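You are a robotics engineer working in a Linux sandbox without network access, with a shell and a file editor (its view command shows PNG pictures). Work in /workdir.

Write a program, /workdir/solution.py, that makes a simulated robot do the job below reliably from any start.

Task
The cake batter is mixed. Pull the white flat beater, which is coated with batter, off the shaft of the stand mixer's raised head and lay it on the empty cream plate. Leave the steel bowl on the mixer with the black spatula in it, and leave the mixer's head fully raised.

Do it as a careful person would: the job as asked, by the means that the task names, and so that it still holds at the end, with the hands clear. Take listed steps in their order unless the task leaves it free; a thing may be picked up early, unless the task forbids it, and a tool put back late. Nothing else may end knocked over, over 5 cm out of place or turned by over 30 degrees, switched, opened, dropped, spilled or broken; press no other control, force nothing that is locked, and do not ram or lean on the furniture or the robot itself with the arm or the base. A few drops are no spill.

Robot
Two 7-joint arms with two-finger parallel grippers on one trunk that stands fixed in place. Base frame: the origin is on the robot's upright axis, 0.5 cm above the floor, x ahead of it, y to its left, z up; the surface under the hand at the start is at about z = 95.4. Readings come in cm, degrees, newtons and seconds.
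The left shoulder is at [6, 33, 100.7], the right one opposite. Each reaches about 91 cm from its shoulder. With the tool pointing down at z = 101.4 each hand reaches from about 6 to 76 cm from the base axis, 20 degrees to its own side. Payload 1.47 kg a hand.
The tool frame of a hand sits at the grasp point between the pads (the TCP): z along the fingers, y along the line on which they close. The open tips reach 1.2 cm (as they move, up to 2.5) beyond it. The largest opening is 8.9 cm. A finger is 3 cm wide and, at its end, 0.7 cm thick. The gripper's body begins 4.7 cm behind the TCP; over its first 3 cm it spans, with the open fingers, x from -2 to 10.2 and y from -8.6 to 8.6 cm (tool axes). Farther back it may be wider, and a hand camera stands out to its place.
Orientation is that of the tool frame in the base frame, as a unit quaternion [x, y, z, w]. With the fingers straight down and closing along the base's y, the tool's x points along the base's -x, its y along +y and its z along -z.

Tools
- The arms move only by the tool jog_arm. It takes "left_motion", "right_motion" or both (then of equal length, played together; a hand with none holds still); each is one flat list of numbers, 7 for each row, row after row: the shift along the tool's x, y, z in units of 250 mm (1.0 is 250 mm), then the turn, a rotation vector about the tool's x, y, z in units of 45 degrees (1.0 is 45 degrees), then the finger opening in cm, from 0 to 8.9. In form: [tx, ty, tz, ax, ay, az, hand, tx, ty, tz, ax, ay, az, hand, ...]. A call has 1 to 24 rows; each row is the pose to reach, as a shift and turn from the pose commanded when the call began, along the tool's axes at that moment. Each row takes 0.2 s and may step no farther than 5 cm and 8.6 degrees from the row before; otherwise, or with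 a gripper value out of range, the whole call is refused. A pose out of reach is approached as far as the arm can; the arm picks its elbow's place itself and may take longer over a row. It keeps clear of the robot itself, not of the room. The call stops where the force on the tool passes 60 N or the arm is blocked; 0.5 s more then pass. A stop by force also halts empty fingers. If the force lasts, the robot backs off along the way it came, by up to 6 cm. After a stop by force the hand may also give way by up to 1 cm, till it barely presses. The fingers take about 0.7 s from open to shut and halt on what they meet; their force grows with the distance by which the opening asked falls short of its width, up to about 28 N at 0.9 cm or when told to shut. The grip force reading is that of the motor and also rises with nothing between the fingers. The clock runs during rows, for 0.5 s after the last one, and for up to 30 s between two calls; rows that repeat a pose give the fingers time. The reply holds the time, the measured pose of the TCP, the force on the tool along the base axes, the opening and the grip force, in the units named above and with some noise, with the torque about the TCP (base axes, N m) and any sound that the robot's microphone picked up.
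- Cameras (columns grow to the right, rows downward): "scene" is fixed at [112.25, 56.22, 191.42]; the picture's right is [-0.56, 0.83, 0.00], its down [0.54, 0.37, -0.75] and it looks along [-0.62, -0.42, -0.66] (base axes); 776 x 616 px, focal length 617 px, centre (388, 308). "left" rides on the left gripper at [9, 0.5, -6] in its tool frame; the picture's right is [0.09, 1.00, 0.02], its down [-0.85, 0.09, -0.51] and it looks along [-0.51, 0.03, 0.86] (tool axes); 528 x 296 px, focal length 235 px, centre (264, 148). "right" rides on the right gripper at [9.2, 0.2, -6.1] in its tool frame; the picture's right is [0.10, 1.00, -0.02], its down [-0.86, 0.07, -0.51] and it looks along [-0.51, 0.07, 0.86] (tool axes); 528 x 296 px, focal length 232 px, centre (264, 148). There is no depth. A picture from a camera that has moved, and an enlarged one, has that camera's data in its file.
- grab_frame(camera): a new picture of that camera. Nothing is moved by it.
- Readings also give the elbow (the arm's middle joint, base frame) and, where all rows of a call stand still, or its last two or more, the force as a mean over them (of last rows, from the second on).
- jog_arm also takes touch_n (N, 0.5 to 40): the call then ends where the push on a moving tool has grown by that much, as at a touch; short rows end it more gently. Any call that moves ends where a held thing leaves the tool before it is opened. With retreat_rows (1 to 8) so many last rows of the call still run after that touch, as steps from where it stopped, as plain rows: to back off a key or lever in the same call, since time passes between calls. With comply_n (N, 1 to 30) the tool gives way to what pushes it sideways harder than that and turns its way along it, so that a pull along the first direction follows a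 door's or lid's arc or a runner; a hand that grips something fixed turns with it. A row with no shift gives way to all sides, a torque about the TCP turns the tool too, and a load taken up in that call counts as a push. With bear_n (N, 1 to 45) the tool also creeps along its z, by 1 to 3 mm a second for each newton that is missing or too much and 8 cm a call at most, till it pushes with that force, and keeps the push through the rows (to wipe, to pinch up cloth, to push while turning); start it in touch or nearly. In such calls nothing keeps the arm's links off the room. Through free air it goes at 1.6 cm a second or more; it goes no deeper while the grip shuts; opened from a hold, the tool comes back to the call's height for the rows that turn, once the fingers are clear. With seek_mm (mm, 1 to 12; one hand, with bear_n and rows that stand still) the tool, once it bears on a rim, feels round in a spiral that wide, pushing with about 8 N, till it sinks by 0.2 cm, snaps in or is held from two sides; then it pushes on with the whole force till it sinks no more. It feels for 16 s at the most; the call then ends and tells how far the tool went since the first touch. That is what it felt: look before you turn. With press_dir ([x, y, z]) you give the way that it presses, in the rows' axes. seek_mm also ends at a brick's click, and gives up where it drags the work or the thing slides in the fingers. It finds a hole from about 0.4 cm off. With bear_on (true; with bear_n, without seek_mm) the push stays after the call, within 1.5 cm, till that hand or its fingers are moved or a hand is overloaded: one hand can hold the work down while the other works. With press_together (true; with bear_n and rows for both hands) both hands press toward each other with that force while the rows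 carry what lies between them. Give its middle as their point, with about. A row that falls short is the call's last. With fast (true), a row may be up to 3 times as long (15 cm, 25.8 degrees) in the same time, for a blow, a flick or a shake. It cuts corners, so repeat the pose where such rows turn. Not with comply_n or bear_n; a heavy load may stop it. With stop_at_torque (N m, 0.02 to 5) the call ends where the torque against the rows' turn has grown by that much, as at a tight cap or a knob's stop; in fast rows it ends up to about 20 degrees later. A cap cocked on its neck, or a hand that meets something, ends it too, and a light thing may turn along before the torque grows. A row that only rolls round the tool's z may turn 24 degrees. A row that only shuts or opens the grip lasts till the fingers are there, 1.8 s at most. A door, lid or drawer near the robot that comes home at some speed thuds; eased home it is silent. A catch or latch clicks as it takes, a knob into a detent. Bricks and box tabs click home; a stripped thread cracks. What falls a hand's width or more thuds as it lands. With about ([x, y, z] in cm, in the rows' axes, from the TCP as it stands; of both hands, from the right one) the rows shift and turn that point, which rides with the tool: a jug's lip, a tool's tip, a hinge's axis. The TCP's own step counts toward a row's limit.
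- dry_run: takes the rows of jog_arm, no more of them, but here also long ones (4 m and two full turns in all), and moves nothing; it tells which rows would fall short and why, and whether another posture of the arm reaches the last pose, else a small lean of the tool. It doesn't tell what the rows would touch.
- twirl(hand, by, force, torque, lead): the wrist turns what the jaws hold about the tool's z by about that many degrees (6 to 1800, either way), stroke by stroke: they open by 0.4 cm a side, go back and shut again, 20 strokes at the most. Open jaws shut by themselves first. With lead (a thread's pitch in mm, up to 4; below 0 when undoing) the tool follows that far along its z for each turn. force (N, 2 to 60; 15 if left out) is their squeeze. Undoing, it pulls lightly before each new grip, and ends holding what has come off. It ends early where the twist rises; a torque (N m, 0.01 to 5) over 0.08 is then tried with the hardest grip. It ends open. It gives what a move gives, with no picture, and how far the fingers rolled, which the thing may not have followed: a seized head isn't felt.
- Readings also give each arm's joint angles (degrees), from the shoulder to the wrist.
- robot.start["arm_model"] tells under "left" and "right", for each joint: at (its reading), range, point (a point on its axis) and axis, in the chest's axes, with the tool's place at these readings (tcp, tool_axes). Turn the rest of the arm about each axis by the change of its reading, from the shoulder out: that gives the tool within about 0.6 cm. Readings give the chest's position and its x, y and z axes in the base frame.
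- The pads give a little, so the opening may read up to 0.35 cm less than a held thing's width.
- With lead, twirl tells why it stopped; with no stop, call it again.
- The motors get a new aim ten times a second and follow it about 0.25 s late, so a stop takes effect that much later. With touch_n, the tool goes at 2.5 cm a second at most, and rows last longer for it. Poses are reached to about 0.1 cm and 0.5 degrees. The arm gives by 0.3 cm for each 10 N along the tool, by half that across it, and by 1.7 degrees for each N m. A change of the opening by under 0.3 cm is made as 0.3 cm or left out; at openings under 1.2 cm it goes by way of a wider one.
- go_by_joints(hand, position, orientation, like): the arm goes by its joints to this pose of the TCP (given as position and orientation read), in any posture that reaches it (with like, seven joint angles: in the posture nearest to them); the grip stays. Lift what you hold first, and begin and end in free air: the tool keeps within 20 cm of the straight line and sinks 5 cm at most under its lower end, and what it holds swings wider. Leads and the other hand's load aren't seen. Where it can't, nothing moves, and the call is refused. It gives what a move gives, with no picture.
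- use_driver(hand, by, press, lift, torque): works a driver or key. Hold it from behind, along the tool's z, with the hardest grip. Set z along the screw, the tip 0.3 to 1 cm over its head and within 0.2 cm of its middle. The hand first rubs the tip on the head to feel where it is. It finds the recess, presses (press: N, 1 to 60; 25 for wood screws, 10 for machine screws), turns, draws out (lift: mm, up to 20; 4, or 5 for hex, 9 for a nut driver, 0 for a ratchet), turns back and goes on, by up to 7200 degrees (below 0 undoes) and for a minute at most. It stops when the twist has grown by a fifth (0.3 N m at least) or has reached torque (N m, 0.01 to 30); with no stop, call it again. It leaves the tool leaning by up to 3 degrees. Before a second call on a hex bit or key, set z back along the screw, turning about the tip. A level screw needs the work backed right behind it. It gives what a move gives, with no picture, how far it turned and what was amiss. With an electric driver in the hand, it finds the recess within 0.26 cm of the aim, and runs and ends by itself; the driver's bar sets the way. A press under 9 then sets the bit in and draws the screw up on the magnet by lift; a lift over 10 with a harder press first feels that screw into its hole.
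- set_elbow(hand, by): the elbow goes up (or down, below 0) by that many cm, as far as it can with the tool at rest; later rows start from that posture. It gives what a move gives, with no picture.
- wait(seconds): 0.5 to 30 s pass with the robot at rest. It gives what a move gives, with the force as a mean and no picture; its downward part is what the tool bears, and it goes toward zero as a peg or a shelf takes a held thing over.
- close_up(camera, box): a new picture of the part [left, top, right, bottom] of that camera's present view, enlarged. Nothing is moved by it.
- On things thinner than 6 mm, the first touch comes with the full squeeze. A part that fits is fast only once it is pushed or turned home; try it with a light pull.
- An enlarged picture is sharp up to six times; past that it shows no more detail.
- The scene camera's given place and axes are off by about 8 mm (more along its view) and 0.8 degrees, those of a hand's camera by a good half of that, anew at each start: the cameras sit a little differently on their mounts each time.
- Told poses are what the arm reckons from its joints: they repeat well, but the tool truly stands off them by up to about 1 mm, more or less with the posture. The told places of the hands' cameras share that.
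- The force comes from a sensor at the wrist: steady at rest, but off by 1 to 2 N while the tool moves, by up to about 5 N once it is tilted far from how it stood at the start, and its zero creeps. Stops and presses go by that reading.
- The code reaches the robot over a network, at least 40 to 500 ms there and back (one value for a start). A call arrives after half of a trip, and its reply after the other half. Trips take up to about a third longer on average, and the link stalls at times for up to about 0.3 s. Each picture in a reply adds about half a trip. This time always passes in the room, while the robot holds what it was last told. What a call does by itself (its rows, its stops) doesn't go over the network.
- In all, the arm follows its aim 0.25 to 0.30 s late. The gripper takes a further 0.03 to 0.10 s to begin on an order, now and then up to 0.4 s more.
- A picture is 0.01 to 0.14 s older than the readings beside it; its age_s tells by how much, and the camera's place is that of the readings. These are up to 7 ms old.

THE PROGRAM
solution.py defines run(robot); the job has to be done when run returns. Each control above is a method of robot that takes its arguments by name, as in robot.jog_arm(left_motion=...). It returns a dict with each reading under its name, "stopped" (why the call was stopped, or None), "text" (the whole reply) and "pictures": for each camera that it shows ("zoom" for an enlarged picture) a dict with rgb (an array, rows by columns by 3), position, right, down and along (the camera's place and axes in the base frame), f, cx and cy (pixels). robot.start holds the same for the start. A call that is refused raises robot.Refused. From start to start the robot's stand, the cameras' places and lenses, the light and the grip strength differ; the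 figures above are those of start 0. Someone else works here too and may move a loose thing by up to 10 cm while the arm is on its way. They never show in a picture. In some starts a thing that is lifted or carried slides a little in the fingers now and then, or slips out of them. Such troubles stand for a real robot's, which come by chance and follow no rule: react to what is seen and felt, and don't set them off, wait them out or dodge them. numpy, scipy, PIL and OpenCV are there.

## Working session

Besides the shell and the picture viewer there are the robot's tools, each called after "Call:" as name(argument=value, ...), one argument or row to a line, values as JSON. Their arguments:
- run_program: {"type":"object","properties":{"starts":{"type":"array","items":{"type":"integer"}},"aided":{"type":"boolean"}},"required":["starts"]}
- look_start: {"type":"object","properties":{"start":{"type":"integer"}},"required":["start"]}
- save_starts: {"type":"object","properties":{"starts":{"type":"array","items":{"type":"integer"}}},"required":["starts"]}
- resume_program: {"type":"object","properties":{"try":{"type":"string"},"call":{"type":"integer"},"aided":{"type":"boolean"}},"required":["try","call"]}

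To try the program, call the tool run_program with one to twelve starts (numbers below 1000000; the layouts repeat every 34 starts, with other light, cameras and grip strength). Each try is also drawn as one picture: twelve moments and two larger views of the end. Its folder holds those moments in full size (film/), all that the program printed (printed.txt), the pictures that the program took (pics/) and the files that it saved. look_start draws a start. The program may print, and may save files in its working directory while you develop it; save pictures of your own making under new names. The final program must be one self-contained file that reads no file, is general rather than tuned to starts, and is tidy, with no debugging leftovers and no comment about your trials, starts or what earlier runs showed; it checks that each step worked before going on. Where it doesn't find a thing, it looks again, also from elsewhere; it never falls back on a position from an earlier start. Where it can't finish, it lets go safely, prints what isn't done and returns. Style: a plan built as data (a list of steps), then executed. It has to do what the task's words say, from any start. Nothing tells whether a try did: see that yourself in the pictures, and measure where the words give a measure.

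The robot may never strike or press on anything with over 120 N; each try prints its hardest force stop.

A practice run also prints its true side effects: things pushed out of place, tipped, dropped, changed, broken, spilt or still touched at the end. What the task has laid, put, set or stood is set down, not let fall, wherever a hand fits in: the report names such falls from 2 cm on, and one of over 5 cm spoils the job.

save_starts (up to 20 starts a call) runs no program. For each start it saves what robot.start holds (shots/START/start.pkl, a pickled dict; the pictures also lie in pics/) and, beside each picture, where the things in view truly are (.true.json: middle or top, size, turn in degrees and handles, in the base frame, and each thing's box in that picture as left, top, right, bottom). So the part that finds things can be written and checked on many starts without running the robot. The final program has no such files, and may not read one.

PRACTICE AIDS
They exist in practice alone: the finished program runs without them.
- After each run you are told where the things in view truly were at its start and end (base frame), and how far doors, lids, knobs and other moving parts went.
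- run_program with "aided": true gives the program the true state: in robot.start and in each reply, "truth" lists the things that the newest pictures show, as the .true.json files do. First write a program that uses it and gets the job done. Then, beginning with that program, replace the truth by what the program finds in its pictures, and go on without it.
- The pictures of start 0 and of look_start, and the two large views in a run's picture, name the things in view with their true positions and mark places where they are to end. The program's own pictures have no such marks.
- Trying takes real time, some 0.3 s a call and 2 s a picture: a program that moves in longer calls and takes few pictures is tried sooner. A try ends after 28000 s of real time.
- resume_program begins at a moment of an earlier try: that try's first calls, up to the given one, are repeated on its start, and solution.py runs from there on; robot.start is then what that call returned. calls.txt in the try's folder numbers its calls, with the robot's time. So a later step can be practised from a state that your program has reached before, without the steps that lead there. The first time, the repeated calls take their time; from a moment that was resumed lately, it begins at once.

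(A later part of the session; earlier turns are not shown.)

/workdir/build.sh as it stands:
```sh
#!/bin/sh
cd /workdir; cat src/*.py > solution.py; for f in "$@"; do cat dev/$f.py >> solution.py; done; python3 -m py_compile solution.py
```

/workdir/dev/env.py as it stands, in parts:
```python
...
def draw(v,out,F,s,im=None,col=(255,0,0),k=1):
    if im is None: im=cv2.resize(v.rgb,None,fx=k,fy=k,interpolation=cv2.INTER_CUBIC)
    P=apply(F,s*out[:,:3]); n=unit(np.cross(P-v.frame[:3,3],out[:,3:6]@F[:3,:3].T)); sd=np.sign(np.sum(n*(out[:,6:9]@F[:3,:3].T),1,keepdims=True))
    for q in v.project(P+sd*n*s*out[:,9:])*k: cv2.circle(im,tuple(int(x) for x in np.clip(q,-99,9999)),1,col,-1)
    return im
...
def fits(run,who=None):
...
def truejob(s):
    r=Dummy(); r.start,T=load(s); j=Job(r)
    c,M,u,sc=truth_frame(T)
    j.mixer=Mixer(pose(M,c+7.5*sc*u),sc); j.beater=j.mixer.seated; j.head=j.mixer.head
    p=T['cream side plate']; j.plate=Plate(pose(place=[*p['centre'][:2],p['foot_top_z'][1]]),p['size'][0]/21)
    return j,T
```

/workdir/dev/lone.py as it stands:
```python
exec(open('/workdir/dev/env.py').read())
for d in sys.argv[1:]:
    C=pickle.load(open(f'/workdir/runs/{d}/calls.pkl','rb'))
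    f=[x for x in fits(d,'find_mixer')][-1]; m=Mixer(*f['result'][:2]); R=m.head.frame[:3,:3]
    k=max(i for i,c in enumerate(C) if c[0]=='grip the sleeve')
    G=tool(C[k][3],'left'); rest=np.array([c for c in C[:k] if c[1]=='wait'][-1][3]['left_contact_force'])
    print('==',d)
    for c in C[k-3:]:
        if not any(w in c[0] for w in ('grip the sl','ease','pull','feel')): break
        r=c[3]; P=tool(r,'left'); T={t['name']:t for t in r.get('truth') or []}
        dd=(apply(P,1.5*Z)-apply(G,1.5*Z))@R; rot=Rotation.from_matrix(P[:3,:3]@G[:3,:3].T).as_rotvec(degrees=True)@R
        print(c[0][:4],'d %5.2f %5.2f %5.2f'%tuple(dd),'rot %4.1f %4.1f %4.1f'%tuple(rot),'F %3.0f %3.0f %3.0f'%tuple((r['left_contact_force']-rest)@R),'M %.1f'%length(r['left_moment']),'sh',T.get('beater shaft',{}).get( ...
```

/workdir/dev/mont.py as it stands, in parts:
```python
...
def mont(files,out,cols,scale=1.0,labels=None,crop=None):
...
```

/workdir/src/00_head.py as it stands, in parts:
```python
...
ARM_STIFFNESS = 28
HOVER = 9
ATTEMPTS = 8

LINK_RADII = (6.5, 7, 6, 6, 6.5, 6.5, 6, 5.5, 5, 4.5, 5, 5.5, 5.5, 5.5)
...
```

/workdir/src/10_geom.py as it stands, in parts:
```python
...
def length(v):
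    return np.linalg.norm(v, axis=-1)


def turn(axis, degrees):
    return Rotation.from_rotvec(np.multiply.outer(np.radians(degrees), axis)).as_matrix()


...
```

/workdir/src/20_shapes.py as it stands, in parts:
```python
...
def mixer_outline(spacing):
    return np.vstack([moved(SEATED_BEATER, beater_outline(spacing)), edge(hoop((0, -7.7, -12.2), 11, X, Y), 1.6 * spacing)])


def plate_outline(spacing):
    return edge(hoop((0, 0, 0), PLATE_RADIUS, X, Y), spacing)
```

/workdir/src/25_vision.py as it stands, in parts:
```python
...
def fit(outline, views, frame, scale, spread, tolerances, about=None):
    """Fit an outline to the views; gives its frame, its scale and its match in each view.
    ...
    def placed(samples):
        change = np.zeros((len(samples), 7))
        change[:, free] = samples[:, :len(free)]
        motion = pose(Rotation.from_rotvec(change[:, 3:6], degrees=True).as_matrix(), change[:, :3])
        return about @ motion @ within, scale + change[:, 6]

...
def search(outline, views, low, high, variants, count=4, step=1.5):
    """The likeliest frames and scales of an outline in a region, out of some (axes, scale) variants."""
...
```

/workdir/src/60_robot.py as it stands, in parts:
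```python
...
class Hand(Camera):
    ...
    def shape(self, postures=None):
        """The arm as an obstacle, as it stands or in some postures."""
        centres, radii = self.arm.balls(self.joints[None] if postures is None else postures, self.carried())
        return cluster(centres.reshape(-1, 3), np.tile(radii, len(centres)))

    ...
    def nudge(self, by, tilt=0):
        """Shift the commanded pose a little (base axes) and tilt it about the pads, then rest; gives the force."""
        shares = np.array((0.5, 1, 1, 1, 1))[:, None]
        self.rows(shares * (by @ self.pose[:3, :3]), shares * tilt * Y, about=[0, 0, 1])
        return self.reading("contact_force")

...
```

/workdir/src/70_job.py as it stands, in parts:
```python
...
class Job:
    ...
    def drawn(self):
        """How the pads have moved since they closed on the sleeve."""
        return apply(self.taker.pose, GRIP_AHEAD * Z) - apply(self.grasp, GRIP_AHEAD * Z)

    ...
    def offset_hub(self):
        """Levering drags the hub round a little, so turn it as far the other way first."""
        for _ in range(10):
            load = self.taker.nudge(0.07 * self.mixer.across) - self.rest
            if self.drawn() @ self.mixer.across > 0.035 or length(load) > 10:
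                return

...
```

Call:
run_program(
  starts=[376,410,444,478,512,546],
  aided=true,
)

```text
start 376: the program ran to its end; ended at 152 s after 122 calls; force stops 0; side effects: none; picture: runs/045_start376/film.png
truly, at the start (base frame, cm): flat beater middle [76.1, 27.4, 126.0], turned 50.0 degrees; cream side plate middle [80.6, -9.0, 98.3], turned 51.0 degrees; beater shaft middle [75.9, 34.3, 130.5], turned to 0.0 degrees (shut 0.0, open 360.0); mixer gear hub middle [75.9, 35.3, 133.0], turned to 0.0 degrees (shut 0.0, open 360.0); rubber spatula middle [73.4, 19.6, 113.5], turned -109.0 degrees; mixer head middle [75.6, 46.2, 129.3], turned to 57.0 degrees (shut 0.0, open 57.0); steel mixing bowl middle [76.1, 26.0, 108.6], turned 84.0 degrees; vanilla bottle cap middle [54.9, -62.6, 114.7], turned 176.0 degrees; stand mixer middle [75.8, 35.8, 108.3], turned 92.0 degrees; vanilla bottle middle [54.9, -62.6, 105.6], turned 176.0 degrees; striped dish cloth middle [61.6, 59.8, 96.4], its own corners [[68.2, 51.5, 96.2], [68.3, 52.1, 96.4], [68.0, 52.2, 96.5], [67.5, 51.8, 96.7]], 26% lying open; wire whisk middle [66.1, -33.9, 98.8], turned 114.0 degrees; mixer speed dial middle [83.0, 47.1, 131.1], turned to 0.0 degrees (shut 0.0, open 180.0)
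truly, at the end (base frame, cm): flat beater middle [80.5, -8.8, 98.6], turned -65.0 degrees; cream side plate middle [80.5, -9.1, 98.3], turned 50.0 degrees; rubber spatula middle [73.4, 19.6, 113.5], turned -109.0 degrees; plastic chopping board middle [72.7, -14.5, 96.7], turned 85.0 degrees; steel mixing bowl middle [76.1, 26.0, 108.6], turned 84.0 degrees; vanilla bottle cap middle [54.9, -62.6, 114.7], turned 176.0 degrees; beater shaft middle [75.9, 34.3, 130.5], turned to 3.7 degrees (shut 0.0, open 360.0); wire whisk middle [66.1, -33.9, 98.8], turned 114.0 degrees; mixer gear hub middle [75.9, 35.3, 133.0], turned to 1.5 degrees (shut 0.0, open 360.0); vanilla bottle middle [54.9, -62.6, 105.6], turned 176.0 degrees
truly, parts that move: beater shaft turns from 0 (shut) to 360 (open) degrees: 0 at the start, -0.4 to 3.7 on the way, 3.7 at the end; mixer gear hub turns from 0 (shut) to 360 (open) degrees: 0 at the start, -0.2 to 1.5 on the way, 1.5 at the end; mixer head turns from 0 (shut) to 57 (open) degrees: 57 at the start, 56.9 to 57 on the way, 57 at the end; mixer speed dial turns from 0 (shut) to 180 (open) degrees: 0 at the start, 0 to 0 on the way, 0 at the end
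done: the beater lies on the plate

start 410: the program ran to its end; ended at 171 s after 121 calls; force stops 0; side effects: none; picture: runs/045_start410/film.png
truly, at the start (base frame, cm): flat beater middle [76.1, 27.4, 126.0], turned 50.0 degrees; cream side plate middle [80.6, -9.0, 98.3], turned 51.0 degrees; vanilla bottle cap middle [54.9, -62.6, 114.7], turned 176.0 degrees; vanilla bottle middle [54.9, -62.6, 105.6], turned 176.0 degrees; wire whisk middle [66.1, -33.9, 98.8], turned 114.0 degrees
truly, at the end (base frame, cm): flat beater middle [80.7, -9.2, 98.6], turned -73.0 degrees; cream side plate middle [80.6, -9.1, 98.3], turned 51.0 degrees; rubber spatula middle [73.4, 19.6, 113.5], turned -109.0 degrees; plastic chopping board middle [72.7, -14.5, 96.7], turned 85.0 degrees; vanilla bottle cap middle [54.9, -62.6, 114.7], turned 176.0 degrees; steel mixing bowl middle [76.1, 26.0, 108.6], turned 84.0 degrees; wire whisk middle [66.1, -33.9, 98.8], turned 114.0 degrees; beater shaft middle [75.8, 34.3, 130.5], turned to 7.6 degrees (shut 0.0, open 360.0); mixer gear hub middle [75.9, 35.3, 133.0], turned to 3.2 degrees (shut 0.0, open 360.0); vanilla bottle middle [54.9, -62.6, 105.6], turned 176.0 degrees
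truly, parts that move: mixer gear hub turns from 0 (shut) to 360 (open) degrees: 0 at the start, -0.3 to 3.2 on the way, 3.2 at the end; beater shaft turns from 0 (shut) to 360 (open) degrees: 0 at the start, -0.8 to 7.8 on the way, 7.6 at the end; mixer head turns from 0 (shut) to 57 (open) degrees: 57 at the start, 56.7 to 57 on the way, 57 at the end; mixer speed dial turns from 0 (shut) to 180 (open) degrees: 0 at the start, 0 to 0 on the way, 0 at the end
done: the beater lies on the plate

start 444: the program ran to its end; ended at 165 s after 128 calls; force stops 0; side effects: none; picture: runs/045_start444/film.png
truly, at the start (base frame, cm): flat beater middle [76.1, 27.4, 126.0], turned 50.0 degrees; cream side plate middle [80.6, -9.0, 98.3], turned 51.0 degrees; beater shaft middle [75.9, 34.3, 130.5], turned to 0.0 degrees (shut 0.0, open 360.0); mixer gear hub middle [75.9, 35.3, 133.0], turned to 0.0 degrees (shut 0.0, open 360.0); rubber spatula middle [73.4, 19.6, 113.5], turned -109.0 degrees; mixer head middle [75.6, 46.2, 129.3], turned to 57.0 degrees (shut 0.0, open 57.0); steel mixing bowl middle [76.1, 26.0, 108.6], turned 84.0 degrees; vanilla bottle cap middle [54.9, -62.6, 114.7], turned 176.0 degrees; stand mixer middle [75.8, 35.8, 108.3], turned 92.0 degrees; vanilla bottle middle [54.9, -62.6, 105.6], turned 176.0 degrees; striped dish cloth middle [61.6, 59.8, 96.4], its own corners [[68.2, 51.5, 96.2], [68.3, 52.1, 96.4], [68.0, 52.2, 96.5], [67.5, 51.8, 96.7]], 26% lying open; wire whisk middle [66.1, -33.9, 98.8], turned 114.0 degrees; mixer speed dial middle [83.0, 47.1, 131.1], turned to 0.0 degrees (shut 0.0, open 180.0)
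truly, at the end (base frame, cm): flat beater middle [80.7, -10.3, 98.8], turned -63.0 degrees; cream side plate middle [80.6, -9.0, 98.3], turned 51.0 degrees; rubber spatula middle [73.4, 19.6, 113.5], turned -109.0 degrees; plastic chopping board middle [72.7, -14.5, 96.7], turned 85.0 degrees; vanilla bottle cap middle [54.9, -62.6, 114.7], turned 176.0 degrees; wire whisk middle [66.1, -33.9, 98.8], turned 114.0 degrees; steel mixing bowl middle [76.1, 26.0, 108.6], turned 84.0 degrees; vanilla bottle middle [54.9, -62.6, 105.6], turned 176.0 degrees; beater shaft middle [75.9, 34.3, 130.5], turned to 4.0 degrees (shut 0.0, open 360.0); mixer gear hub middle [75.9, 35.3, 133.0], turned to 1.7 degrees (shut 0.0, open 360.0)
truly, parts that move: beater shaft turns from 0 (shut) to 360 (open) degrees: 0 at the start, -1.9 to 4.2 on the way, 4 at the end; mixer gear hub turns from 0 (shut) to 360 (open) degrees: 0 at the start, -0.8 to 1.7 on the way, 1.7 at the end; mixer head turns from 0 (shut) to 57 (open) degrees: 57 at the start, 56.7 to 57 on the way, 57 at the end; mixer speed dial turns from 0 (shut) to 180 (open) degrees: 0 at the start, 0 to 0 on the way, 0 at the end
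done: the beater lies on the plate

start 478: the program ran to its end; ended at 150 s after 117 calls; force stops 0; side effects: none; picture: runs/045_start478/film.png
truly, at the start (base frame, cm): flat beater middle [76.1, 27.4, 126.0], turned 50.0 degrees; cream side plate middle [80.6, -9.0, 98.3], turned 51.0 degrees; vanilla bottle cap middle [54.9, -62.6, 114.7], turned 176.0 degrees; vanilla bottle middle [54.9, -62.6, 105.6], turned 176.0 degrees; wire whisk middle [66.1, -33.9, 98.8], turned 114.0 degrees
truly, at the end (base frame, cm): flat beater middle [80.9, -9.8, 98.7], turned -74.0 degrees; cream side plate middle [80.6, -9.0, 98.3], turned 51.0 degrees; rubber spatula middle [73.4, 19.6, 113.5], turned -109.0 degrees; plastic chopping board middle [72.7, -14.5, 96.7], turned 85.0 degrees; vanilla bottle cap middle [54.9, -62.6, 114.7], turned 176.0 degrees; steel mixing bowl middle [76.1, 26.0, 108.6], turned 84.0 degrees; mixer gear hub middle [75.9, 35.3, 133.0], turned to 2.0 degrees (shut 0.0, open 360.0); wire whisk middle [66.1, -33.9, 98.8], turned 114.0 degrees
truly, parts that move: mixer gear hub turns from 0 (shut) to 360 (open) degrees: 0 at the start, -1.4 to 2 on the way, 2 at the end; mixer head turns from 0 (shut) to 57 (open) degrees: 57 at the start, 56.8 to 57 on the way, 57 at the end; beater shaft turns from 0 (shut) to 360 (open) degrees: 0 at the start, -3.3 to 4.7 on the way, 4.7 at the end; mixer speed dial turns from 0 (shut) to 180 (open) degrees: 0 at the start, 0 to 0 on the way, 0 at the end
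done: the beater lies on the plate

start 512: the program ran to its end; ended at 208 s after 130 calls; force stops 0; side effects: none; picture: runs/045_start512/film.png
truly, at the start (base frame, cm): flat beater middle [76.1, 27.4, 126.0], turned 50.0 degrees; cream side plate middle [80.6, -9.0, 98.3], turned 51.0 degrees; vanilla bottle cap middle [54.9, -62.6, 114.7], turned 176.0 degrees; vanilla bottle middle [54.9, -62.6, 105.6], turned 176.0 degrees; wire whisk middle [69.9, -31.2, 99.0], turned 69.0 degrees
truly, at the end (base frame, cm): flat beater middle [80.7, -9.3, 98.6], turned -74.0 degrees; cream side plate middle [80.5, -9.1, 98.3], turned 49.0 degrees; rubber spatula middle [73.4, 19.6, 113.5], turned -109.0 degrees; plastic chopping board middle [72.7, -14.5, 96.7], turned 85.0 degrees; vanilla bottle cap middle [54.9, -62.6, 114.7], turned 176.0 degrees; wire whisk middle [69.9, -31.2, 99.0], turned 69.0 degrees; steel mixing bowl middle [76.1, 26.0, 108.6], turned 84.0 degrees; beater shaft middle [75.9, 34.3, 130.5], turned to 2.7 degrees (shut 0.0, open 360.0); vanilla bottle middle [54.9, -62.6, 105.6], turned 176.0 degrees; mixer gear hub middle [75.9, 35.3, 133.0], turned to 1.1 degrees (shut 0.0, open 360.0)
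truly, parts that move: mixer gear hub turns from 0 (shut) to 360 (open) degrees: 0 at the start, -0.5 to 1.3 on the way, 1.1 at the end; mixer head turns from 0 (shut) to 57 (open) degrees: 57 at the start, 56.8 to 57 on the way, 57 at the end; beater shaft turns from 0 (shut) to 360 (open) degrees: 0 at the start, -1.1 to 3.1 on the way, 2.7 at the end; mixer speed dial turns from 0 (shut) to 180 (open) degrees: 0 at the start, 0 to 0 on the way, 0 at the end
done: the beater lies on the plate

start 546: the program ran to its end; ended at 197 s after 133 calls; force stops 0; side effects: none; picture: runs/045_start546/film.png
truly, at the start (base frame, cm): flat beater middle [76.1, 27.4, 126.0], turned 50.0 degrees; cream side plate middle [80.6, -9.0, 98.3], turned 51.0 degrees; vanilla bottle cap middle [54.9, -62.6, 114.7], turned 176.0 degrees; vanilla bottle middle [54.9, -62.6, 105.6], turned 176.0 degrees; wire whisk middle [66.1, -33.9, 98.8], turned 114.0 degrees
truly, at the end (base frame, cm): flat beater middle [80.2, -9.2, 98.8], turned -60.0 degrees; cream side plate middle [80.5, -9.0, 98.3], turned 50.0 degrees; rubber spatula middle [73.4, 19.6, 113.5], turned -109.0 degrees; plastic chopping board middle [72.7, -14.5, 96.7], turned 85.0 degrees; steel mixing bowl middle [76.1, 26.0, 108.6], turned 84.0 degrees; wire whisk middle [66.1, -33.9, 98.8], turned 114.0 degrees; beater shaft middle [75.8, 34.3, 130.5], turned to 5.2 degrees (shut 0.0, open 360.0); mixer gear hub middle [75.9, 35.3, 133.0], turned to 2.2 degrees (shut 0.0, open 360.0)
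truly, parts that move: mixer gear hub turns from 0 (shut) to 360 (open) degrees: 0 at the start, -0.9 to 2.2 on the way, 2.2 at the end; beater shaft turns from 0 (shut) to 360 (open) degrees: 0 at the start, -2.1 to 5.3 on the way, 5.2 at the end; mixer head turns from 0 (shut) to 57 (open) degrees: 57 at the start, 56 to 57 on the way, 57 at the end; mixer speed dial turns from 0 (shut) to 180 (open) degrees: 0 at the start, 0 to 0 on the way, 0 at the end
done: the beater lies on the plate
```

```bash
cd /workdir && for d in runs/045*; do echo $d $(grep -A1 "STEP choose a grip t" $d/dev_log.txt | grep -o "(.*)" ); sed -n '/STEP ease the hub/,/STEP ease the beater/p' $d/dev_log.txt | grep PULL | sed -E 's/ M \[.*\] *//; s/.*PULL//' ; done
```

```text
runs/045_start376 (31, -13)
 d [0. 0. 0.] F [-1.8 -1.2  1.1]
 d [0. 0. 0.] F [-4.3 -0.4  0.3]
 d [ 0.01 -0.    0.  ] F [-6.  -0.9  0.6]
 d [ 0.01 -0.    0.  ] F [-8.5 -0.4  0. ]
 d [ 0.02 -0.    0.  ] F [-10.6  -0.3   0.3]
runs/045_start410 (18, -13)
 d [0. 0. 0.] F [-3.2 -0.6  2.5]
 d [ 0.01 -0.    0.  ] F [-3.3 -0.5  2.6]
 d [ 0.01 -0.    0.  ] F [-6.1 -0.5  2.1]
 d [ 0.01 -0.    0.  ] F [-9.6 -1.2  2. ]
 d [ 0.01 -0.    0.  ] F [-9.7 -1.2  2. ]
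 d [ 0.02 -0.    0.  ] F [-12.4  -1.2   1.7]
runs/045_start444 (31, -13)
 d [0. 0. 0.] F [-1.1  0.4  2.6]
 d [0. 0. 0.] F [-3.  -0.   2.5]
 d [0. 0. 0.] F [-5.4  0.7  1.8]
 d [0.01 0.01 0.01] F [-7.3  0.2  1.6]
 d [0.02 0.   0.01] F [-9.5  1.1  1.1]
 d [0.03 0.   0.01] F [-11.3   0.6   0.9]
runs/045_start478 (18, -13)
 d [0. 0. 0.] F [-1.5  0.   2.7]
 d [0. 0. 0.] F [-4.3 -0.5  2.5]
 d [0. 0. 0.] F [-4.1 -0.4  2.6]
 d [0.04 0.   0.01] F [-6.8 -0.6  2. ]
runs/045_start512 (18, -13)
 d [0. 0. 0.] F [-2.9 -1.1  0.8]
 d [-0.   -0.01  0.01] F [-6.6 -1.   0.5]
 d [-0.   -0.01  0.01] F [-6.4 -0.9  0.5]
 d [ 0.01 -0.01  0.01] F [-9.  -1.3  0.8]
 d [ 0.01 -0.01  0.01] F [-12.7  -1.    0.6]
runs/045_start546 (29, -13)
 d [0. 0. 0.] F [-1.4 -0.1  3.2]
 d [0. 0. 0.] F [-1.6 -0.1  3.2]
 d [0. 0. 0.] F [-4.6 -0.4  2.6]
 d [ 0.01  0.01 -0.01] F [-7.2 -0.4  2.4]
 d [ 0.01  0.01 -0.01] F [-7.  -0.3  2.6]
 d [0.03 0.   0.01] F [-10.5   0.4   1.7]
```

```bash
cd /workdir && python3 - <<'E'
def sub(p,a,b,cnt=1):
    s=open(p).read(); assert s.count(a)>=1,(p,a); open(p,'w').write(s.replace(a,b))
sub('src/70_job.py','''        for _ in range(10):
            load = self.taker.nudge(0.07 * self.mixer.across) - self.rest
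            if self.drawn() @ self.mixer.across > 0.035 or length(load) > 10:
''','''        for _ in range(16):
            load = self.taker.nudge(0.06 * self.mixer.across) - self.rest
            if self.drawn() @ self.mixer.across > 0.045 or length(load) > 16:
''')
E
./build.sh wrap; python3 dev/lone.py 045_start546 | cut -c1-75 | tail -32; grep -o "HEAD [0-9.]*" runs/045_start546/dev_log.txt | tr '\n' ' '
```

```text
feel d  0.01  0.05 -0.12 rot -0.2  0.3  0.1 F   0  -0  -0 M 0.1 sh 0.0 
grip d  0.00  0.00  0.00 rot  0.0  0.0  0.0 F   1  -0   3 M 0.1 sh 0.0 
ease d  0.00  0.00  0.00 rot  0.0  0.0  0.0 F  -1  -0   3 M 0.1 sh 0.1 
ease d  0.00  0.00  0.00 rot  0.0  0.0  0.0 F  -2  -0   3 M 0.1 sh 0.1 
ease d -0.00 -0.00  0.00 rot -0.1 -0.1 -0.0 F  -5  -0   3 M 0.1 sh -0.0 
ease d  0.01  0.01 -0.01 rot  0.0  0.0 -0.1 F  -7  -0   2 M 0.1 sh -0.4 
ease d  0.01  0.01 -0.01 rot  0.0  0.0 -0.1 F  -7  -0   3 M 0.1 sh -0.5 
ease d  0.03  0.00  0.00 rot -0.1  0.2 -0.1 F -11   0   2 M 0.1 sh -1.6 
ease d  0.03 -0.00 -0.00 rot -0.1  0.2 -0.5 F  -3   4   3 M 0.2 sh -1.8 
ease d  0.03 -0.01 -0.00 rot -0.2  0.1 -1.2 F  -1   5   3 M 0.3 sh -1.8 
ease d  0.03 -0.02 -0.00 rot -0.2  0.3 -2.0 F   0   6   3 M 0.3 sh -2.0 
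ease d  0.03 -0.05 -0.00 rot -0.2  0.4 -2.9 F  -1   7   2 M 0.3 sh -2.0 
ease d  0.06 -0.07 -0.00 rot -0.2  0.4 -3.7 F  -2   7   1 M 0.3 sh -2.1 
ease d  0.05 -0.10 -0.00 rot -0.3  0.4 -4.5 F   1   7   1 M 0.3 sh -1.9 
ease d  0.04 -0.12 -0.00 rot -0.2  0.6 -5.3 F  -0   7   1 M 0.5 sh -1.9 
ease d  0.05 -0.15 -0.00 rot -0.2  0.5 -6.0 F  -1   6   0 M 0.7 sh -1.8 
ease d  0.05 -0.16 -0.00 rot  0.2  0.5 -6.6 F  -3   7   0 M 0.8 sh -1.7 
ease d  0.05 -0.19  0.00 rot  0.1  0.5 -7.4 F  -1   7  -0 M 0.8 sh -1.6 
ease d  0.07 -0.24  0.00 rot -0.2  0.4 -8.1 F   4   7  -0 M 0.6 sh -1.6 
ease d  0.06 -0.32 -0.01 rot -0.1  0.6 -9.3 F   3   7   1 M 0.5 sh -1.5 
ease d  0.07 -0.38  0.01 rot -0.4  0.5 -10.5 F  -2   7  -0 M 0.4 sh -1.7 
ease d  0.08 -0.41  0.01 rot -0.2  0.7 -11.4 F  -5   5  -0 M 0.9 sh -1.9 
ease d  0.09 -0.54 -0.02 rot -0.5  0.6 -12.0 F   3   8   2 M 0.9 sh -1.3 
ease d  0.08 -0.60 -0.03 rot -0.5  0.5 -12.4 F   9   9   3 M 0.7 sh -0.2 
ease d  0.05 -0.67 -0.03 rot -0.6  0.2 -12.4 F   9  10   4 M 0.6 sh 1.8 
ease d  0.02 -0.81 -0.05 rot -0.7  0.2 -13.0 F  10   9   4 M 0.5 sh 4.3 
ease d  0.01 -0.84 -0.04 rot -0.7  0.3 -11.9 F   3   7   1 M 0.3 sh 5.3 
ease d -0.03 -1.17  0.01 rot -0.6  0.6 -11.3 F   0   1  -1 M 0.2 sh 5.2 POP
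pull d -0.02 -1.17  0.01 rot -0.6  0.6 -11.3 F  -3   3  -2 M 0.2 sh 5.2 
pull d -0.07 -1.54  0.16 rot -0.6  0.4 -11.4 F   0   0  -0 M 0.1 sh 5.2 
pull d -0.06 -1.68  0.14 rot -0.6  0.4 -11.4 F   0  -0  -0 M 0.2 sh 5.2 
pull d -0.06 -4.62  0.17 rot -0.6  0.4 -11.4 F   0   0   0 M 0.2 sh 5.2 
HEAD 57.0 HEAD 56.9 HEAD 56.8 HEAD 56.9 HEAD 57.0 HEAD 56.7 HEAD 56.5 HEAD 56.4 HEAD 56.0 HEAD 57.0 
```

Call:
run_program(
  starts=[410,580,614,648,682,716],
  aided=true,
)

```text
start 410: the program ran to its end; ended at 177 s after 124 calls; force stops 0; side effects: none; picture: runs/046_start410/film.png
truly, at the start (base frame, cm): flat beater middle [76.1, 27.4, 126.0], turned 50.0 degrees; cream side plate middle [80.6, -9.0, 98.3], turned 51.0 degrees; vanilla bottle cap middle [54.9, -62.6, 114.7], turned 176.0 degrees; vanilla bottle middle [54.9, -62.6, 105.6], turned 176.0 degrees; wire whisk middle [66.1, -33.9, 98.8], turned 114.0 degrees
truly, at the end (base frame, cm): flat beater middle [80.8, -9.3, 98.6], turned -73.0 degrees; cream side plate middle [80.6, -9.0, 98.3], turned 51.0 degrees; rubber spatula middle [73.4, 19.6, 113.5], turned -109.0 degrees; plastic chopping board middle [72.7, -14.5, 96.7], turned 85.0 degrees; vanilla bottle cap middle [54.9, -62.6, 114.7], turned 176.0 degrees; steel mixing bowl middle [76.1, 26.0, 108.6], turned 84.0 degrees; beater shaft middle [75.9, 34.3, 130.5], turned to 3.3 degrees (shut 0.0, open 360.0); mixer gear hub middle [75.9, 35.3, 133.0], turned to 1.4 degrees (shut 0.0, open 360.0); wire whisk middle [66.1, -33.9, 98.8], turned 114.0 degrees; vanilla bottle middle [54.9, -62.6, 105.6], turned 176.0 degrees
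truly, parts that move: mixer gear hub turns from 0 (shut) to 360 (open) degrees: 0 at the start, -1.4 to 1.4 on the way, 1.4 at the end; beater shaft turns from 0 (shut) to 360 (open) degrees: 0 at the start, -3.3 to 3.3 on the way, 3.3 at the end; mixer head turns from 0 (shut) to 57 (open) degrees: 57 at the start, 56.7 to 57 on the way, 57 at the end; mixer speed dial turns from 0 (shut) to 180 (open) degrees: 0 at the start, 0 to 0 on the way, 0 at the end
done: the beater lies on the plate

start 580: the program ran to its end; ended at 223 s after 139 calls; force stops 0; side effects: mixer shaft was changed; picture: runs/046_start580/film.png
truly, at the start (base frame, cm): flat beater middle [76.1, 27.4, 126.0], turned 50.0 degrees; cream side plate middle [80.6, -9.0, 98.3], turned 51.0 degrees; vanilla bottle cap middle [54.9, -62.6, 114.7], turned 176.0 degrees; vanilla bottle middle [54.9, -62.6, 105.6], turned 176.0 degrees; wire whisk middle [66.1, -33.9, 98.8], turned 114.0 degrees
truly, at the end (base frame, cm): flat beater middle [81.2, -10.6, 98.9], turned -60.0 degrees; cream side plate middle [80.5, -9.0, 98.3], turned 49.0 degrees; rubber spatula middle [73.4, 19.6, 113.5], turned -109.0 degrees; plastic chopping board middle [72.7, -14.5, 96.7], turned 85.0 degrees; vanilla bottle cap middle [54.9, -62.6, 114.7], turned 176.0 degrees; steel mixing bowl middle [76.1, 26.0, 108.6], turned 84.0 degrees; wire whisk middle [66.1, -33.9, 98.8], turned 114.0 degrees; beater shaft middle [75.8, 34.3, 130.5], turned to 8.4 degrees (shut 0.0, open 360.0); mixer gear hub middle [75.9, 35.3, 133.0], turned to 3.5 degrees (shut 0.0, open 360.0); vanilla bottle middle [54.9, -62.6, 105.6], turned 176.0 degrees
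truly, parts that move: mixer gear hub turns from 0 (shut) to 360 (open) degrees: 0 at the start, -1.3 to 3.5 on the way, 3.5 at the end; mixer head turns from 0 (shut) to 57 (open) degrees: 57 at the start, 56.7 to 57 on the way, 57 at the end; beater shaft turns from 0 (shut) to 360 (open) degrees: 0 at the start, -3.2 to 8.4 on the way, 8.4 at the end; mixer speed dial turns from 0 (shut) to 180 (open) degrees: 0 at the start, 0 to 0 on the way, 0 at the end
done: the beater lies on the plate

start 614: the program ran to its end; ended at 193 s after 129 calls; force stops 0; side effects: none; picture: runs/046_start614/film.png
truly, at the start (base frame, cm): flat beater middle [76.1, 27.4, 126.0], turned 50.0 degrees; cream side plate middle [80.6, -9.0, 98.3], turned 51.0 degrees; vanilla bottle cap middle [54.9, -62.6, 114.7], turned 176.0 degrees; vanilla bottle middle [54.9, -62.6, 105.6], turned 176.0 degrees; wire whisk middle [66.1, -33.9, 98.8], turned 114.0 degrees
truly, at the end (base frame, cm): flat beater middle [80.5, -9.2, 98.6], turned -60.0 degrees; cream side plate middle [80.3, -9.0, 98.3], turned 48.0 degrees; rubber spatula middle [73.4, 19.6, 113.5], turned -109.0 degrees; plastic chopping board middle [72.7, -14.5, 96.7], turned 85.0 degrees; vanilla bottle cap middle [54.9, -62.6, 114.7], turned 176.0 degrees; steel mixing bowl middle [76.1, 26.0, 108.6], turned 84.0 degrees; beater shaft middle [75.9, 34.3, 130.5], turned to -1.2 degrees (shut 0.0, open 360.0); wire whisk middle [66.1, -33.9, 98.8], turned 114.0 degrees; mixer gear hub middle [75.9, 35.3, 133.0], turned to -0.5 degrees (shut 0.0, open 360.0)
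truly, parts that move: mixer gear hub turns from 0 (shut) to 360 (open) degrees: 0 at the start, -2.3 to 0 on the way, -0.5 at the end; beater shaft turns from 0 (shut) to 360 (open) degrees: 0 at the start, -5.6 to 0.1 on the way, -1.2 at the end; mixer head turns from 0 (shut) to 57 (open) degrees: 57 at the start, 56.4 to 57 on the way, 57 at the end; mixer speed dial turns from 0 (shut) to 180 (open) degrees: 0 at the start, 0 to 0 on the way, 0 at the end
done: the beater lies on the plate

start 648: the program ran to its end; ended at 192 s after 133 calls; force stops 0; side effects: mixer shaft was changed; picture: runs/046_start648/film.png
truly, at the start (base frame, cm): flat beater middle [76.1, 27.4, 126.0], turned 50.0 degrees; cream side plate middle [80.6, -9.0, 98.3], turned 51.0 degrees; vanilla bottle cap middle [54.9, -62.6, 114.7], turned 176.0 degrees; vanilla bottle middle [54.9, -62.6, 105.6], turned 176.0 degrees; wire whisk middle [66.1, -33.9, 98.8], turned 114.0 degrees
truly, at the end (base frame, cm): flat beater middle [80.7, -9.4, 98.6], turned -72.0 degrees; cream side plate middle [80.6, -9.0, 98.3], turned 51.0 degrees; rubber spatula middle [73.4, 19.6, 113.5], turned -109.0 degrees; plastic chopping board middle [72.7, -14.5, 96.7], turned 85.0 degrees; steel mixing bowl middle [76.1, 26.0, 108.6], turned 84.0 degrees; wire whisk middle [66.1, -33.9, 98.8], turned 114.0 degrees; beater shaft middle [75.8, 34.3, 130.5], turned to 9.0 degrees (shut 0.0, open 360.0); mixer gear hub middle [75.9, 35.3, 133.0], turned to 3.8 degrees (shut 0.0, open 360.0)
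truly, parts that move: mixer gear hub turns from 0 (shut) to 360 (open) degrees: 0 at the start, -0.6 to 3.8 on the way, 3.8 at the end; beater shaft turns from 0 (shut) to 360 (open) degrees: 0 at the start, -1.4 to 9 on the way, 9 at the end; mixer head turns from 0 (shut) to 57 (open) degrees: 57 at the start, 56.7 to 57 on the way, 57 at the end; mixer speed dial turns from 0 (shut) to 180 (open) degrees: 0 at the start, 0 to 0 on the way, 0 at the end
done: the beater lies on the plate

start 682: the program ran to its end; ended at 171 s after 125 calls; force stops 0; side effects: none; picture: runs/046_start682/film.png
truly, at the start (base frame, cm): flat beater middle [76.1, 27.4, 126.0], turned 50.0 degrees; cream side plate middle [80.6, -9.0, 98.3], turned 51.0 degrees; vanilla bottle cap middle [54.9, -62.6, 114.7], turned 176.0 degrees; vanilla bottle middle [54.9, -62.6, 105.6], turned 176.0 degrees; wire whisk middle [66.1, -33.9, 98.8], turned 114.0 degrees
truly, at the end (base frame, cm): flat beater middle [80.8, -9.2, 98.6], turned -57.0 degrees; cream side plate middle [80.6, -9.1, 98.3], turned 49.0 degrees; rubber spatula middle [73.4, 19.6, 113.5], turned -109.0 degrees; plastic chopping board middle [72.7, -14.5, 96.7], turned 85.0 degrees; wire whisk middle [66.1, -33.9, 98.8], turned 114.0 degrees; steel mixing bowl middle [76.1, 26.0, 108.6], turned 84.0 degrees; beater shaft middle [76.0, 34.3, 130.5], turned to -5.7 degrees (shut 0.0, open 360.0); mixer gear hub middle [75.9, 35.3, 133.0], turned to -2.4 degrees (shut 0.0, open 360.0)
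truly, parts that move: mixer gear hub turns from 0 (shut) to 360 (open) degrees: 0 at the start, -3.3 to 0 on the way, -2.4 at the end; beater shaft turns from 0 (shut) to 360 (open) degrees: 0 at the start, -7.9 to 0.1 on the way, -5.7 at the end; mixer head turns from 0 (shut) to 57 (open) degrees: 57 at the start, 56.8 to 57 on the way, 57 at the end; mixer speed dial turns from 0 (shut) to 180 (open) degrees: 0 at the start, 0 to 0 on the way, 0 at the end
done: the beater lies on the plate

start 716: the program ran to its end; ended at 710 s after 449 calls; force stops 0; side effects: none; picture: runs/046_start716/film.png
truly, at the start (base frame, cm): flat beater middle [76.1, 27.4, 126.0], turned 50.0 degrees; cream side plate middle [80.6, -9.0, 98.3], turned 51.0 degrees; vanilla bottle cap middle [54.9, -62.6, 114.7], turned 176.0 degrees; vanilla bottle middle [54.9, -62.6, 105.6], turned 176.0 degrees; wire whisk middle [66.1, -33.9, 98.8], turned 114.0 degrees
truly, at the end (base frame, cm): flat beater middle [80.3, -9.5, 98.8], turned -62.0 degrees; cream side plate middle [80.3, -9.1, 98.3], turned 47.0 degrees; rubber spatula middle [73.4, 19.6, 113.5], turned -109.0 degrees; plastic chopping board middle [72.7, -14.5, 96.7], turned 85.0 degrees; vanilla bottle cap middle [54.9, -62.6, 114.7], turned 176.0 degrees; steel mixing bowl middle [76.1, 26.0, 108.6], turned 84.0 degrees; wire whisk middle [66.1, -33.9, 98.8], turned 114.0 degrees; mixer gear hub middle [75.9, 35.3, 133.0], turned to 0.8 degrees (shut 0.0, open 360.0); vanilla bottle middle [54.9, -62.6, 105.6], turned 176.0 degrees
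truly, parts that move: mixer gear hub turns from 0 (shut) to 360 (open) degrees: 0 at the start, -1.2 to 0.8 on the way, 0.8 at the end; beater shaft turns from 0 (shut) to 360 (open) degrees: 0 at the start, -2.8 to 1.8 on the way, 1.8 at the end; mixer head turns from 0 (shut) to 57 (open) degrees: 57 at the start, 56.8 to 57 on the way, 57 at the end
could not find the plate: the plate was not found
could not find the plate: the plate was not found
could not find the plate: the plate was not found
could not find the plate: the plate was not found
could not find the plate: the plate was not found
could not find the plate: the plate was not found
could not find the plate: the plate was not found
done: the beater lies on the plate
```

```bash
cd /workdir && grep -E "FIT (find_mixer|spot_plate|align)|TROUBLE" runs/046_start716/dev_log.txt | cut -c1-110 | head -44; cat > dev/t.py <<'E'
exec(open('/workdir/dev/env.py').read())
F=fits('046_start716')
ims=[]
for f in [x for x in F if 'find_mixer' in x['who']][:1]+[x for x in F if 'plate' in x['who']][:1]:
    o=mixer_outline(1) if 'mixer' in f['who'] else plate_outline(1)
    for v in f['views']: ims.append(Image.fromarray(draw(v,o,*f['result'][:2])).resize((440,int(440*v.rgb.shape[0]/v.rgb.shape[1]))))
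mont(ims,'/workdir/dev/m1.png',3,1,list(range(len(ims))))
E
python3 dev/t.py
```

```text
  FIT find_mixer [0.49 0.4  0.66] [-25.98 -42.01  -8.17] hd 4.4 s 0.001
  FIT find_mixer [0.44 0.39 0.62] [-26.03 -42.57  -8.12] hd 4.8 s -0.000
  FIT spot_plate [0.28 0.27 0.13] [-5.16  1.79 -4.14] s 0.000
  FIT spot_plate [0.32 0.43 0.3 ] [ 5.28 23.49 -7.15] s 0.239
  FIT spot_plate [0.35 0.28 0.13] [-5.58  2.81 -3.01] s 0.000
  TROUBLE the plate was not found
  FIT find_mixer [0.43 0.62 0.61] [-29.53 -52.24  -1.48] hd 5.5 s -0.002
  FIT find_mixer [0.42 0.62 0.63] [-29.81 -52.99  -1.18] hd 5.6 s -0.002
  FIT spot_plate [0.47 0.22 0.17] [-19.06 -32.25  -3.36] s -0.000
  FIT spot_plate [0.23 0.27 0.22] [  4.54 -37.49  -3.01] s 0.000
  FIT spot_plate [0.28 0.28 0.22] [  5.17 -39.53  -3.97] s 0.000
  TROUBLE the plate was not found
  FIT find_mixer [0.44 0.55 0.62] [-29.32 -54.33  -0.52] hd 5.1 s -0.002
  FIT find_mixer [0.48 0.57 0.63] [-29.59 -53.71  -0.85] hd 5.3 s -0.000
  FIT spot_plate [0.37 0.31 0.21] [  3.64 -36.86  -2.19] s -0.000
  FIT spot_plate [0.31 0.27 0.22] [  3.39 -38.85  -2.45] s -0.000
  FIT spot_plate [0.31 0.39 0.21] [  4.33 -39.37  -2.91] s -0.000
  TROUBLE the plate was not found
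  FIT find_mixer [0.42 0.59 0.61] [-29.59 -52.39  -1.92] hd 6.2 s 0.002
  FIT find_mixer [0.47 0.64 0.62] [-29.81 -53.76  -1.05] hd 5.7 s 0.000
  FIT spot_plate [0.46 0.34 0.16] [  3.83 -37.06  -4.66] s 0.000
  FIT spot_plate [0.27 0.2  0.13] [-2.13 -0.39 -6.8 ] s 0.000
  FIT spot_plate [0.27 0.2  0.12] [-5.85  0.53 -3.79] s 0.000
  TROUBLE the plate was not found
  FIT find_mixer [0.43 0.45 0.64] [-24.8  -39.02 -10.34] hd 4.1 s 0.001
  FIT find_mixer [0.43 0.46 0.63] [-25.38 -40.63  -9.33] hd 3.7 s 0.000
  FIT spot_plate [0.26 0.36 0.1 ] [-6.94 36.12 -1.02] s -0.000
  FIT spot_plate [0.35 0.24 0.1 ] [-5.14 34.49 -1.44] s 0.000
  FIT spot_plate [0.37 0.47 0.08] [-8.38 36.12  0.39] s -0.000
  TROUBLE the plate was not found
  FIT find_mixer [0.47 0.62 0.66] [-31.82 -51.53   1.01] hd 5.8 s -0.000
  FIT find_mixer [0.5  0.6  0.63] [-31.42 -52.01   0.26] hd 5.9 s -0.000
  FIT spot_plate [0.41 0.19 0.17] [-26.46 -26.5    0.36] s -0.000
  FIT spot_plate [0.36 0.17 0.13] [-7.64 10.54  2.54] s -0.000
  FIT spot_plate [0.34 0.38 0.21] [  4.48 -39.46  -3.02] s 0.000
  TROUBLE the plate was not found
  FIT find_mixer [0.46 0.5  0.63] [-27.03 -22.25 -25.46] hd 0.4 s 0.001
  FIT find_mixer [0.45 0.55 0.62] [-26.75 -22.84 -25.78] hd 0.3 s -0.000
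  FIT spot_plate [0.14 0.16 0.55] [  7.36  45.24 -13.47] s -0.105
  FIT spot_plate [0.31 0.22 0.11] [-2.75 33.55 -2.9 ] s -0.000
  FIT spot_plate [0.39 0.38 0.13] [-5.53  2.17 -2.94] s 0.000
  TROUBLE the plate was not found
  FIT find_mixer [0.55 0.45 0.44] [-0.25  0.01  0.16] hd -0.4 s 0.985
  FIT find_mixer [0.57 0.54 0.37] [-0.    0.03  0.06] hd -0.3 s 0.991
```

View /workdir/dev/m1.png

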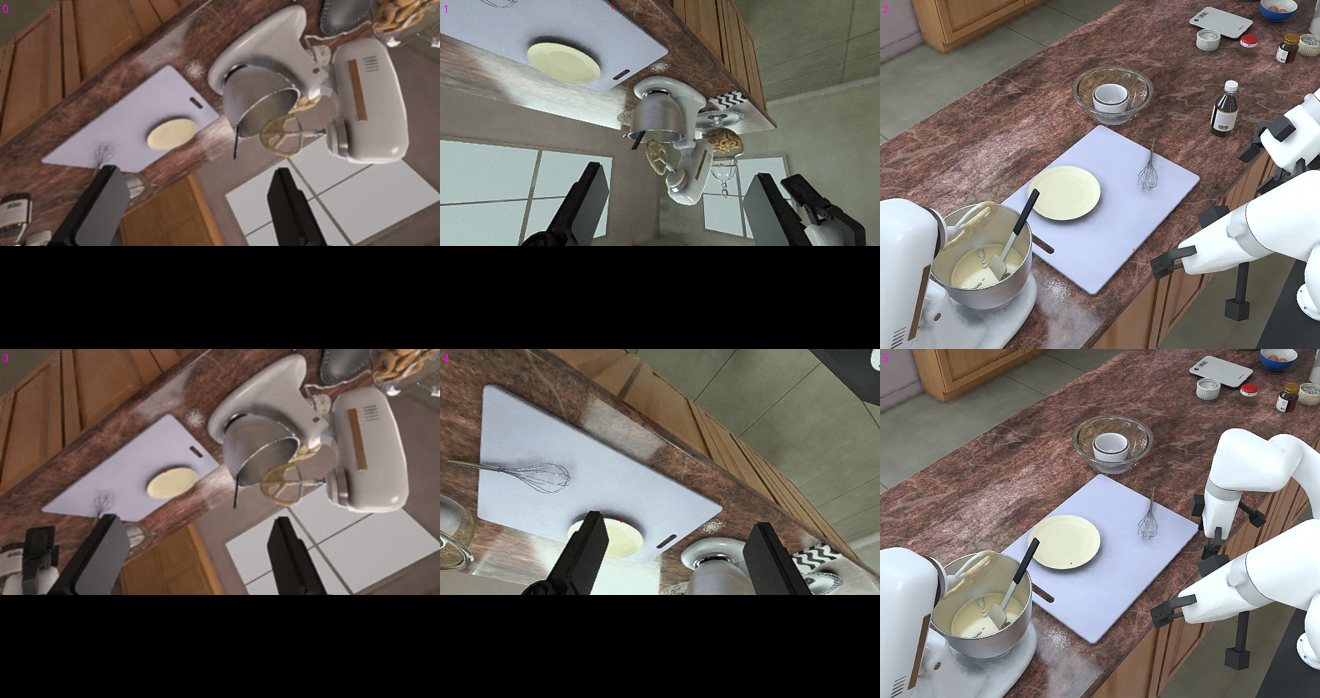

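```bash
cd /workdir && python3 - <<'E'
def sub(p,a,b,cnt=1):
    s=open(p).read(); assert s.count(a)>=1,(p,a); open(p,'w').write(s.replace(a,b))
if 'SIZE_RANGE' not in open('src/00_head.py').read():
    sub('src/25_vision.py','return about @ motion @ within, scale + change[:, 6]','return about @ motion @ within, np.clip(scale + change[:, 6], *SIZE_RANGE)')
    sub('src/00_head.py','HOVER = 9\n','HOVER = 9\nSIZE_RANGE = (0.78, 1.2)  # of the things against their drawings\n')
E
cat > dev/remix.py <<'E'
import os; os.environ['OMP_NUM_THREADS']=os.environ['OPENBLAS_NUM_THREADS']='1'
exec(open('/workdir/dev/env.py').read())
cv2.setNumThreads(1)
from multiprocessing import get_context
def one(d):
    s=int(d.split('start')[-1]); j,T=truejob(s%34); out=[]
    F=fits(d,'find_mixer')[::2]
    for f in F:
        views=f['views']; headings=[(turn(Z,h),0.96) for h in (-8,8,24)]
        G=search(mixer_outline(2.5),views,(40,-10,105),(92,50,145),headings,6)
        R=[fit(mixer_outline(1),views,*g,(1,1,1,0,0,6,0.05),(1,0.5,0.25)) for g in G]
        ok=[length(r[0][:3,3]-j.mixer.place)<2 for r in R]; m=np.array([r[2].mean() for r in R])
        out.append('%d r%s %.2f/%.2f'%(s,ok.index(True) if any(ok) else 'NONE',max(m[ok],default=0),max(m[~np.array(ok)],default=0)))
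    return out
D=sorted(os.path.basename(d) for a in sys.argv[1:] for d in glob.glob(f'/workdir/runs/{a}*'))
with get_context('fork').Pool(os.cpu_count()) as p: print(' | '.join(x for o in p.map(one,D) for x in o))
E
nproc; time python3 dev/remix.py 039 040 041 045 046
```

```text
2
204 r0 0.59/0.36 | 205 r0 0.56/0.27 | 207 r0 0.57/0.40 | 208 r0 0.53/0.21 | 209 r0 0.58/0.38 | 210 r0 0.56/0.39 | 211 r0 0.63/0.37 | 212 r0 0.58/0.30 | 213 r0 0.52/0.40 | 214 r0 0.54/0.33 | 215 r0 0.57/0.40 | 216 r0 0.56/0.39 | 217 r0 0.55/0.40 | 218 r0 0.57/0.25 | 219 r0 0.60/0.37 | 220 r0 0.51/0.43 | 221 r0 0.57/0.38 | 222 r0 0.54/0.32 | 223 r0 0.57/0.24 | 238 r0 0.61/0.37 | 239 r0 0.55/0.28 | 240 r0 0.60/0.34 | 241 r0 0.60/0.38 | 242 r0 0.59/0.39 | 273 r0 0.56/0.26 | 274 r0 0.59/0.39 | 275 r0 0.56/0.38 | 277 r0 0.54/0.26 | 279 r0 0.62/0.39 | 281 r0 0.54/0.41 | 283 r0 0.56/0.27 | 285 r0 0.54/0.40 | 287 r0 0.58/0.25 | 288 r0 0.55/0.43 | 290 r0 0.57/0.36 | 291 r0 0.57/0.30 | 376 r0 0.55/0.40 | 410 r0 0.58/0.37 | 444 r0 0.59/0.36 | 478 r0 0.56/0.35 | 512 r0 0.53/0.32 | 546 r0 0.53/0.38 | 410 r0 0.58/0.37 | 580 r0 0.53/0.38 | 614 r0 0.56/0.36 | 648 r0 0.56/0.34 | 682 r0 0.57/0.35 | 716 r1 0.50/0.34 | 716 r2 0.51/0.34 | 716 r1 0.45/0.32 | 716 r2 0.48/0.32 | 716 r1 0.50/0.35 | 716 r5 0.44/0.33 | 716 r0 0.48/0.32 | 716 r2 0.48/0.34
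real	2m10.138s
user	3m40.433s
sys	0m2.634s
```

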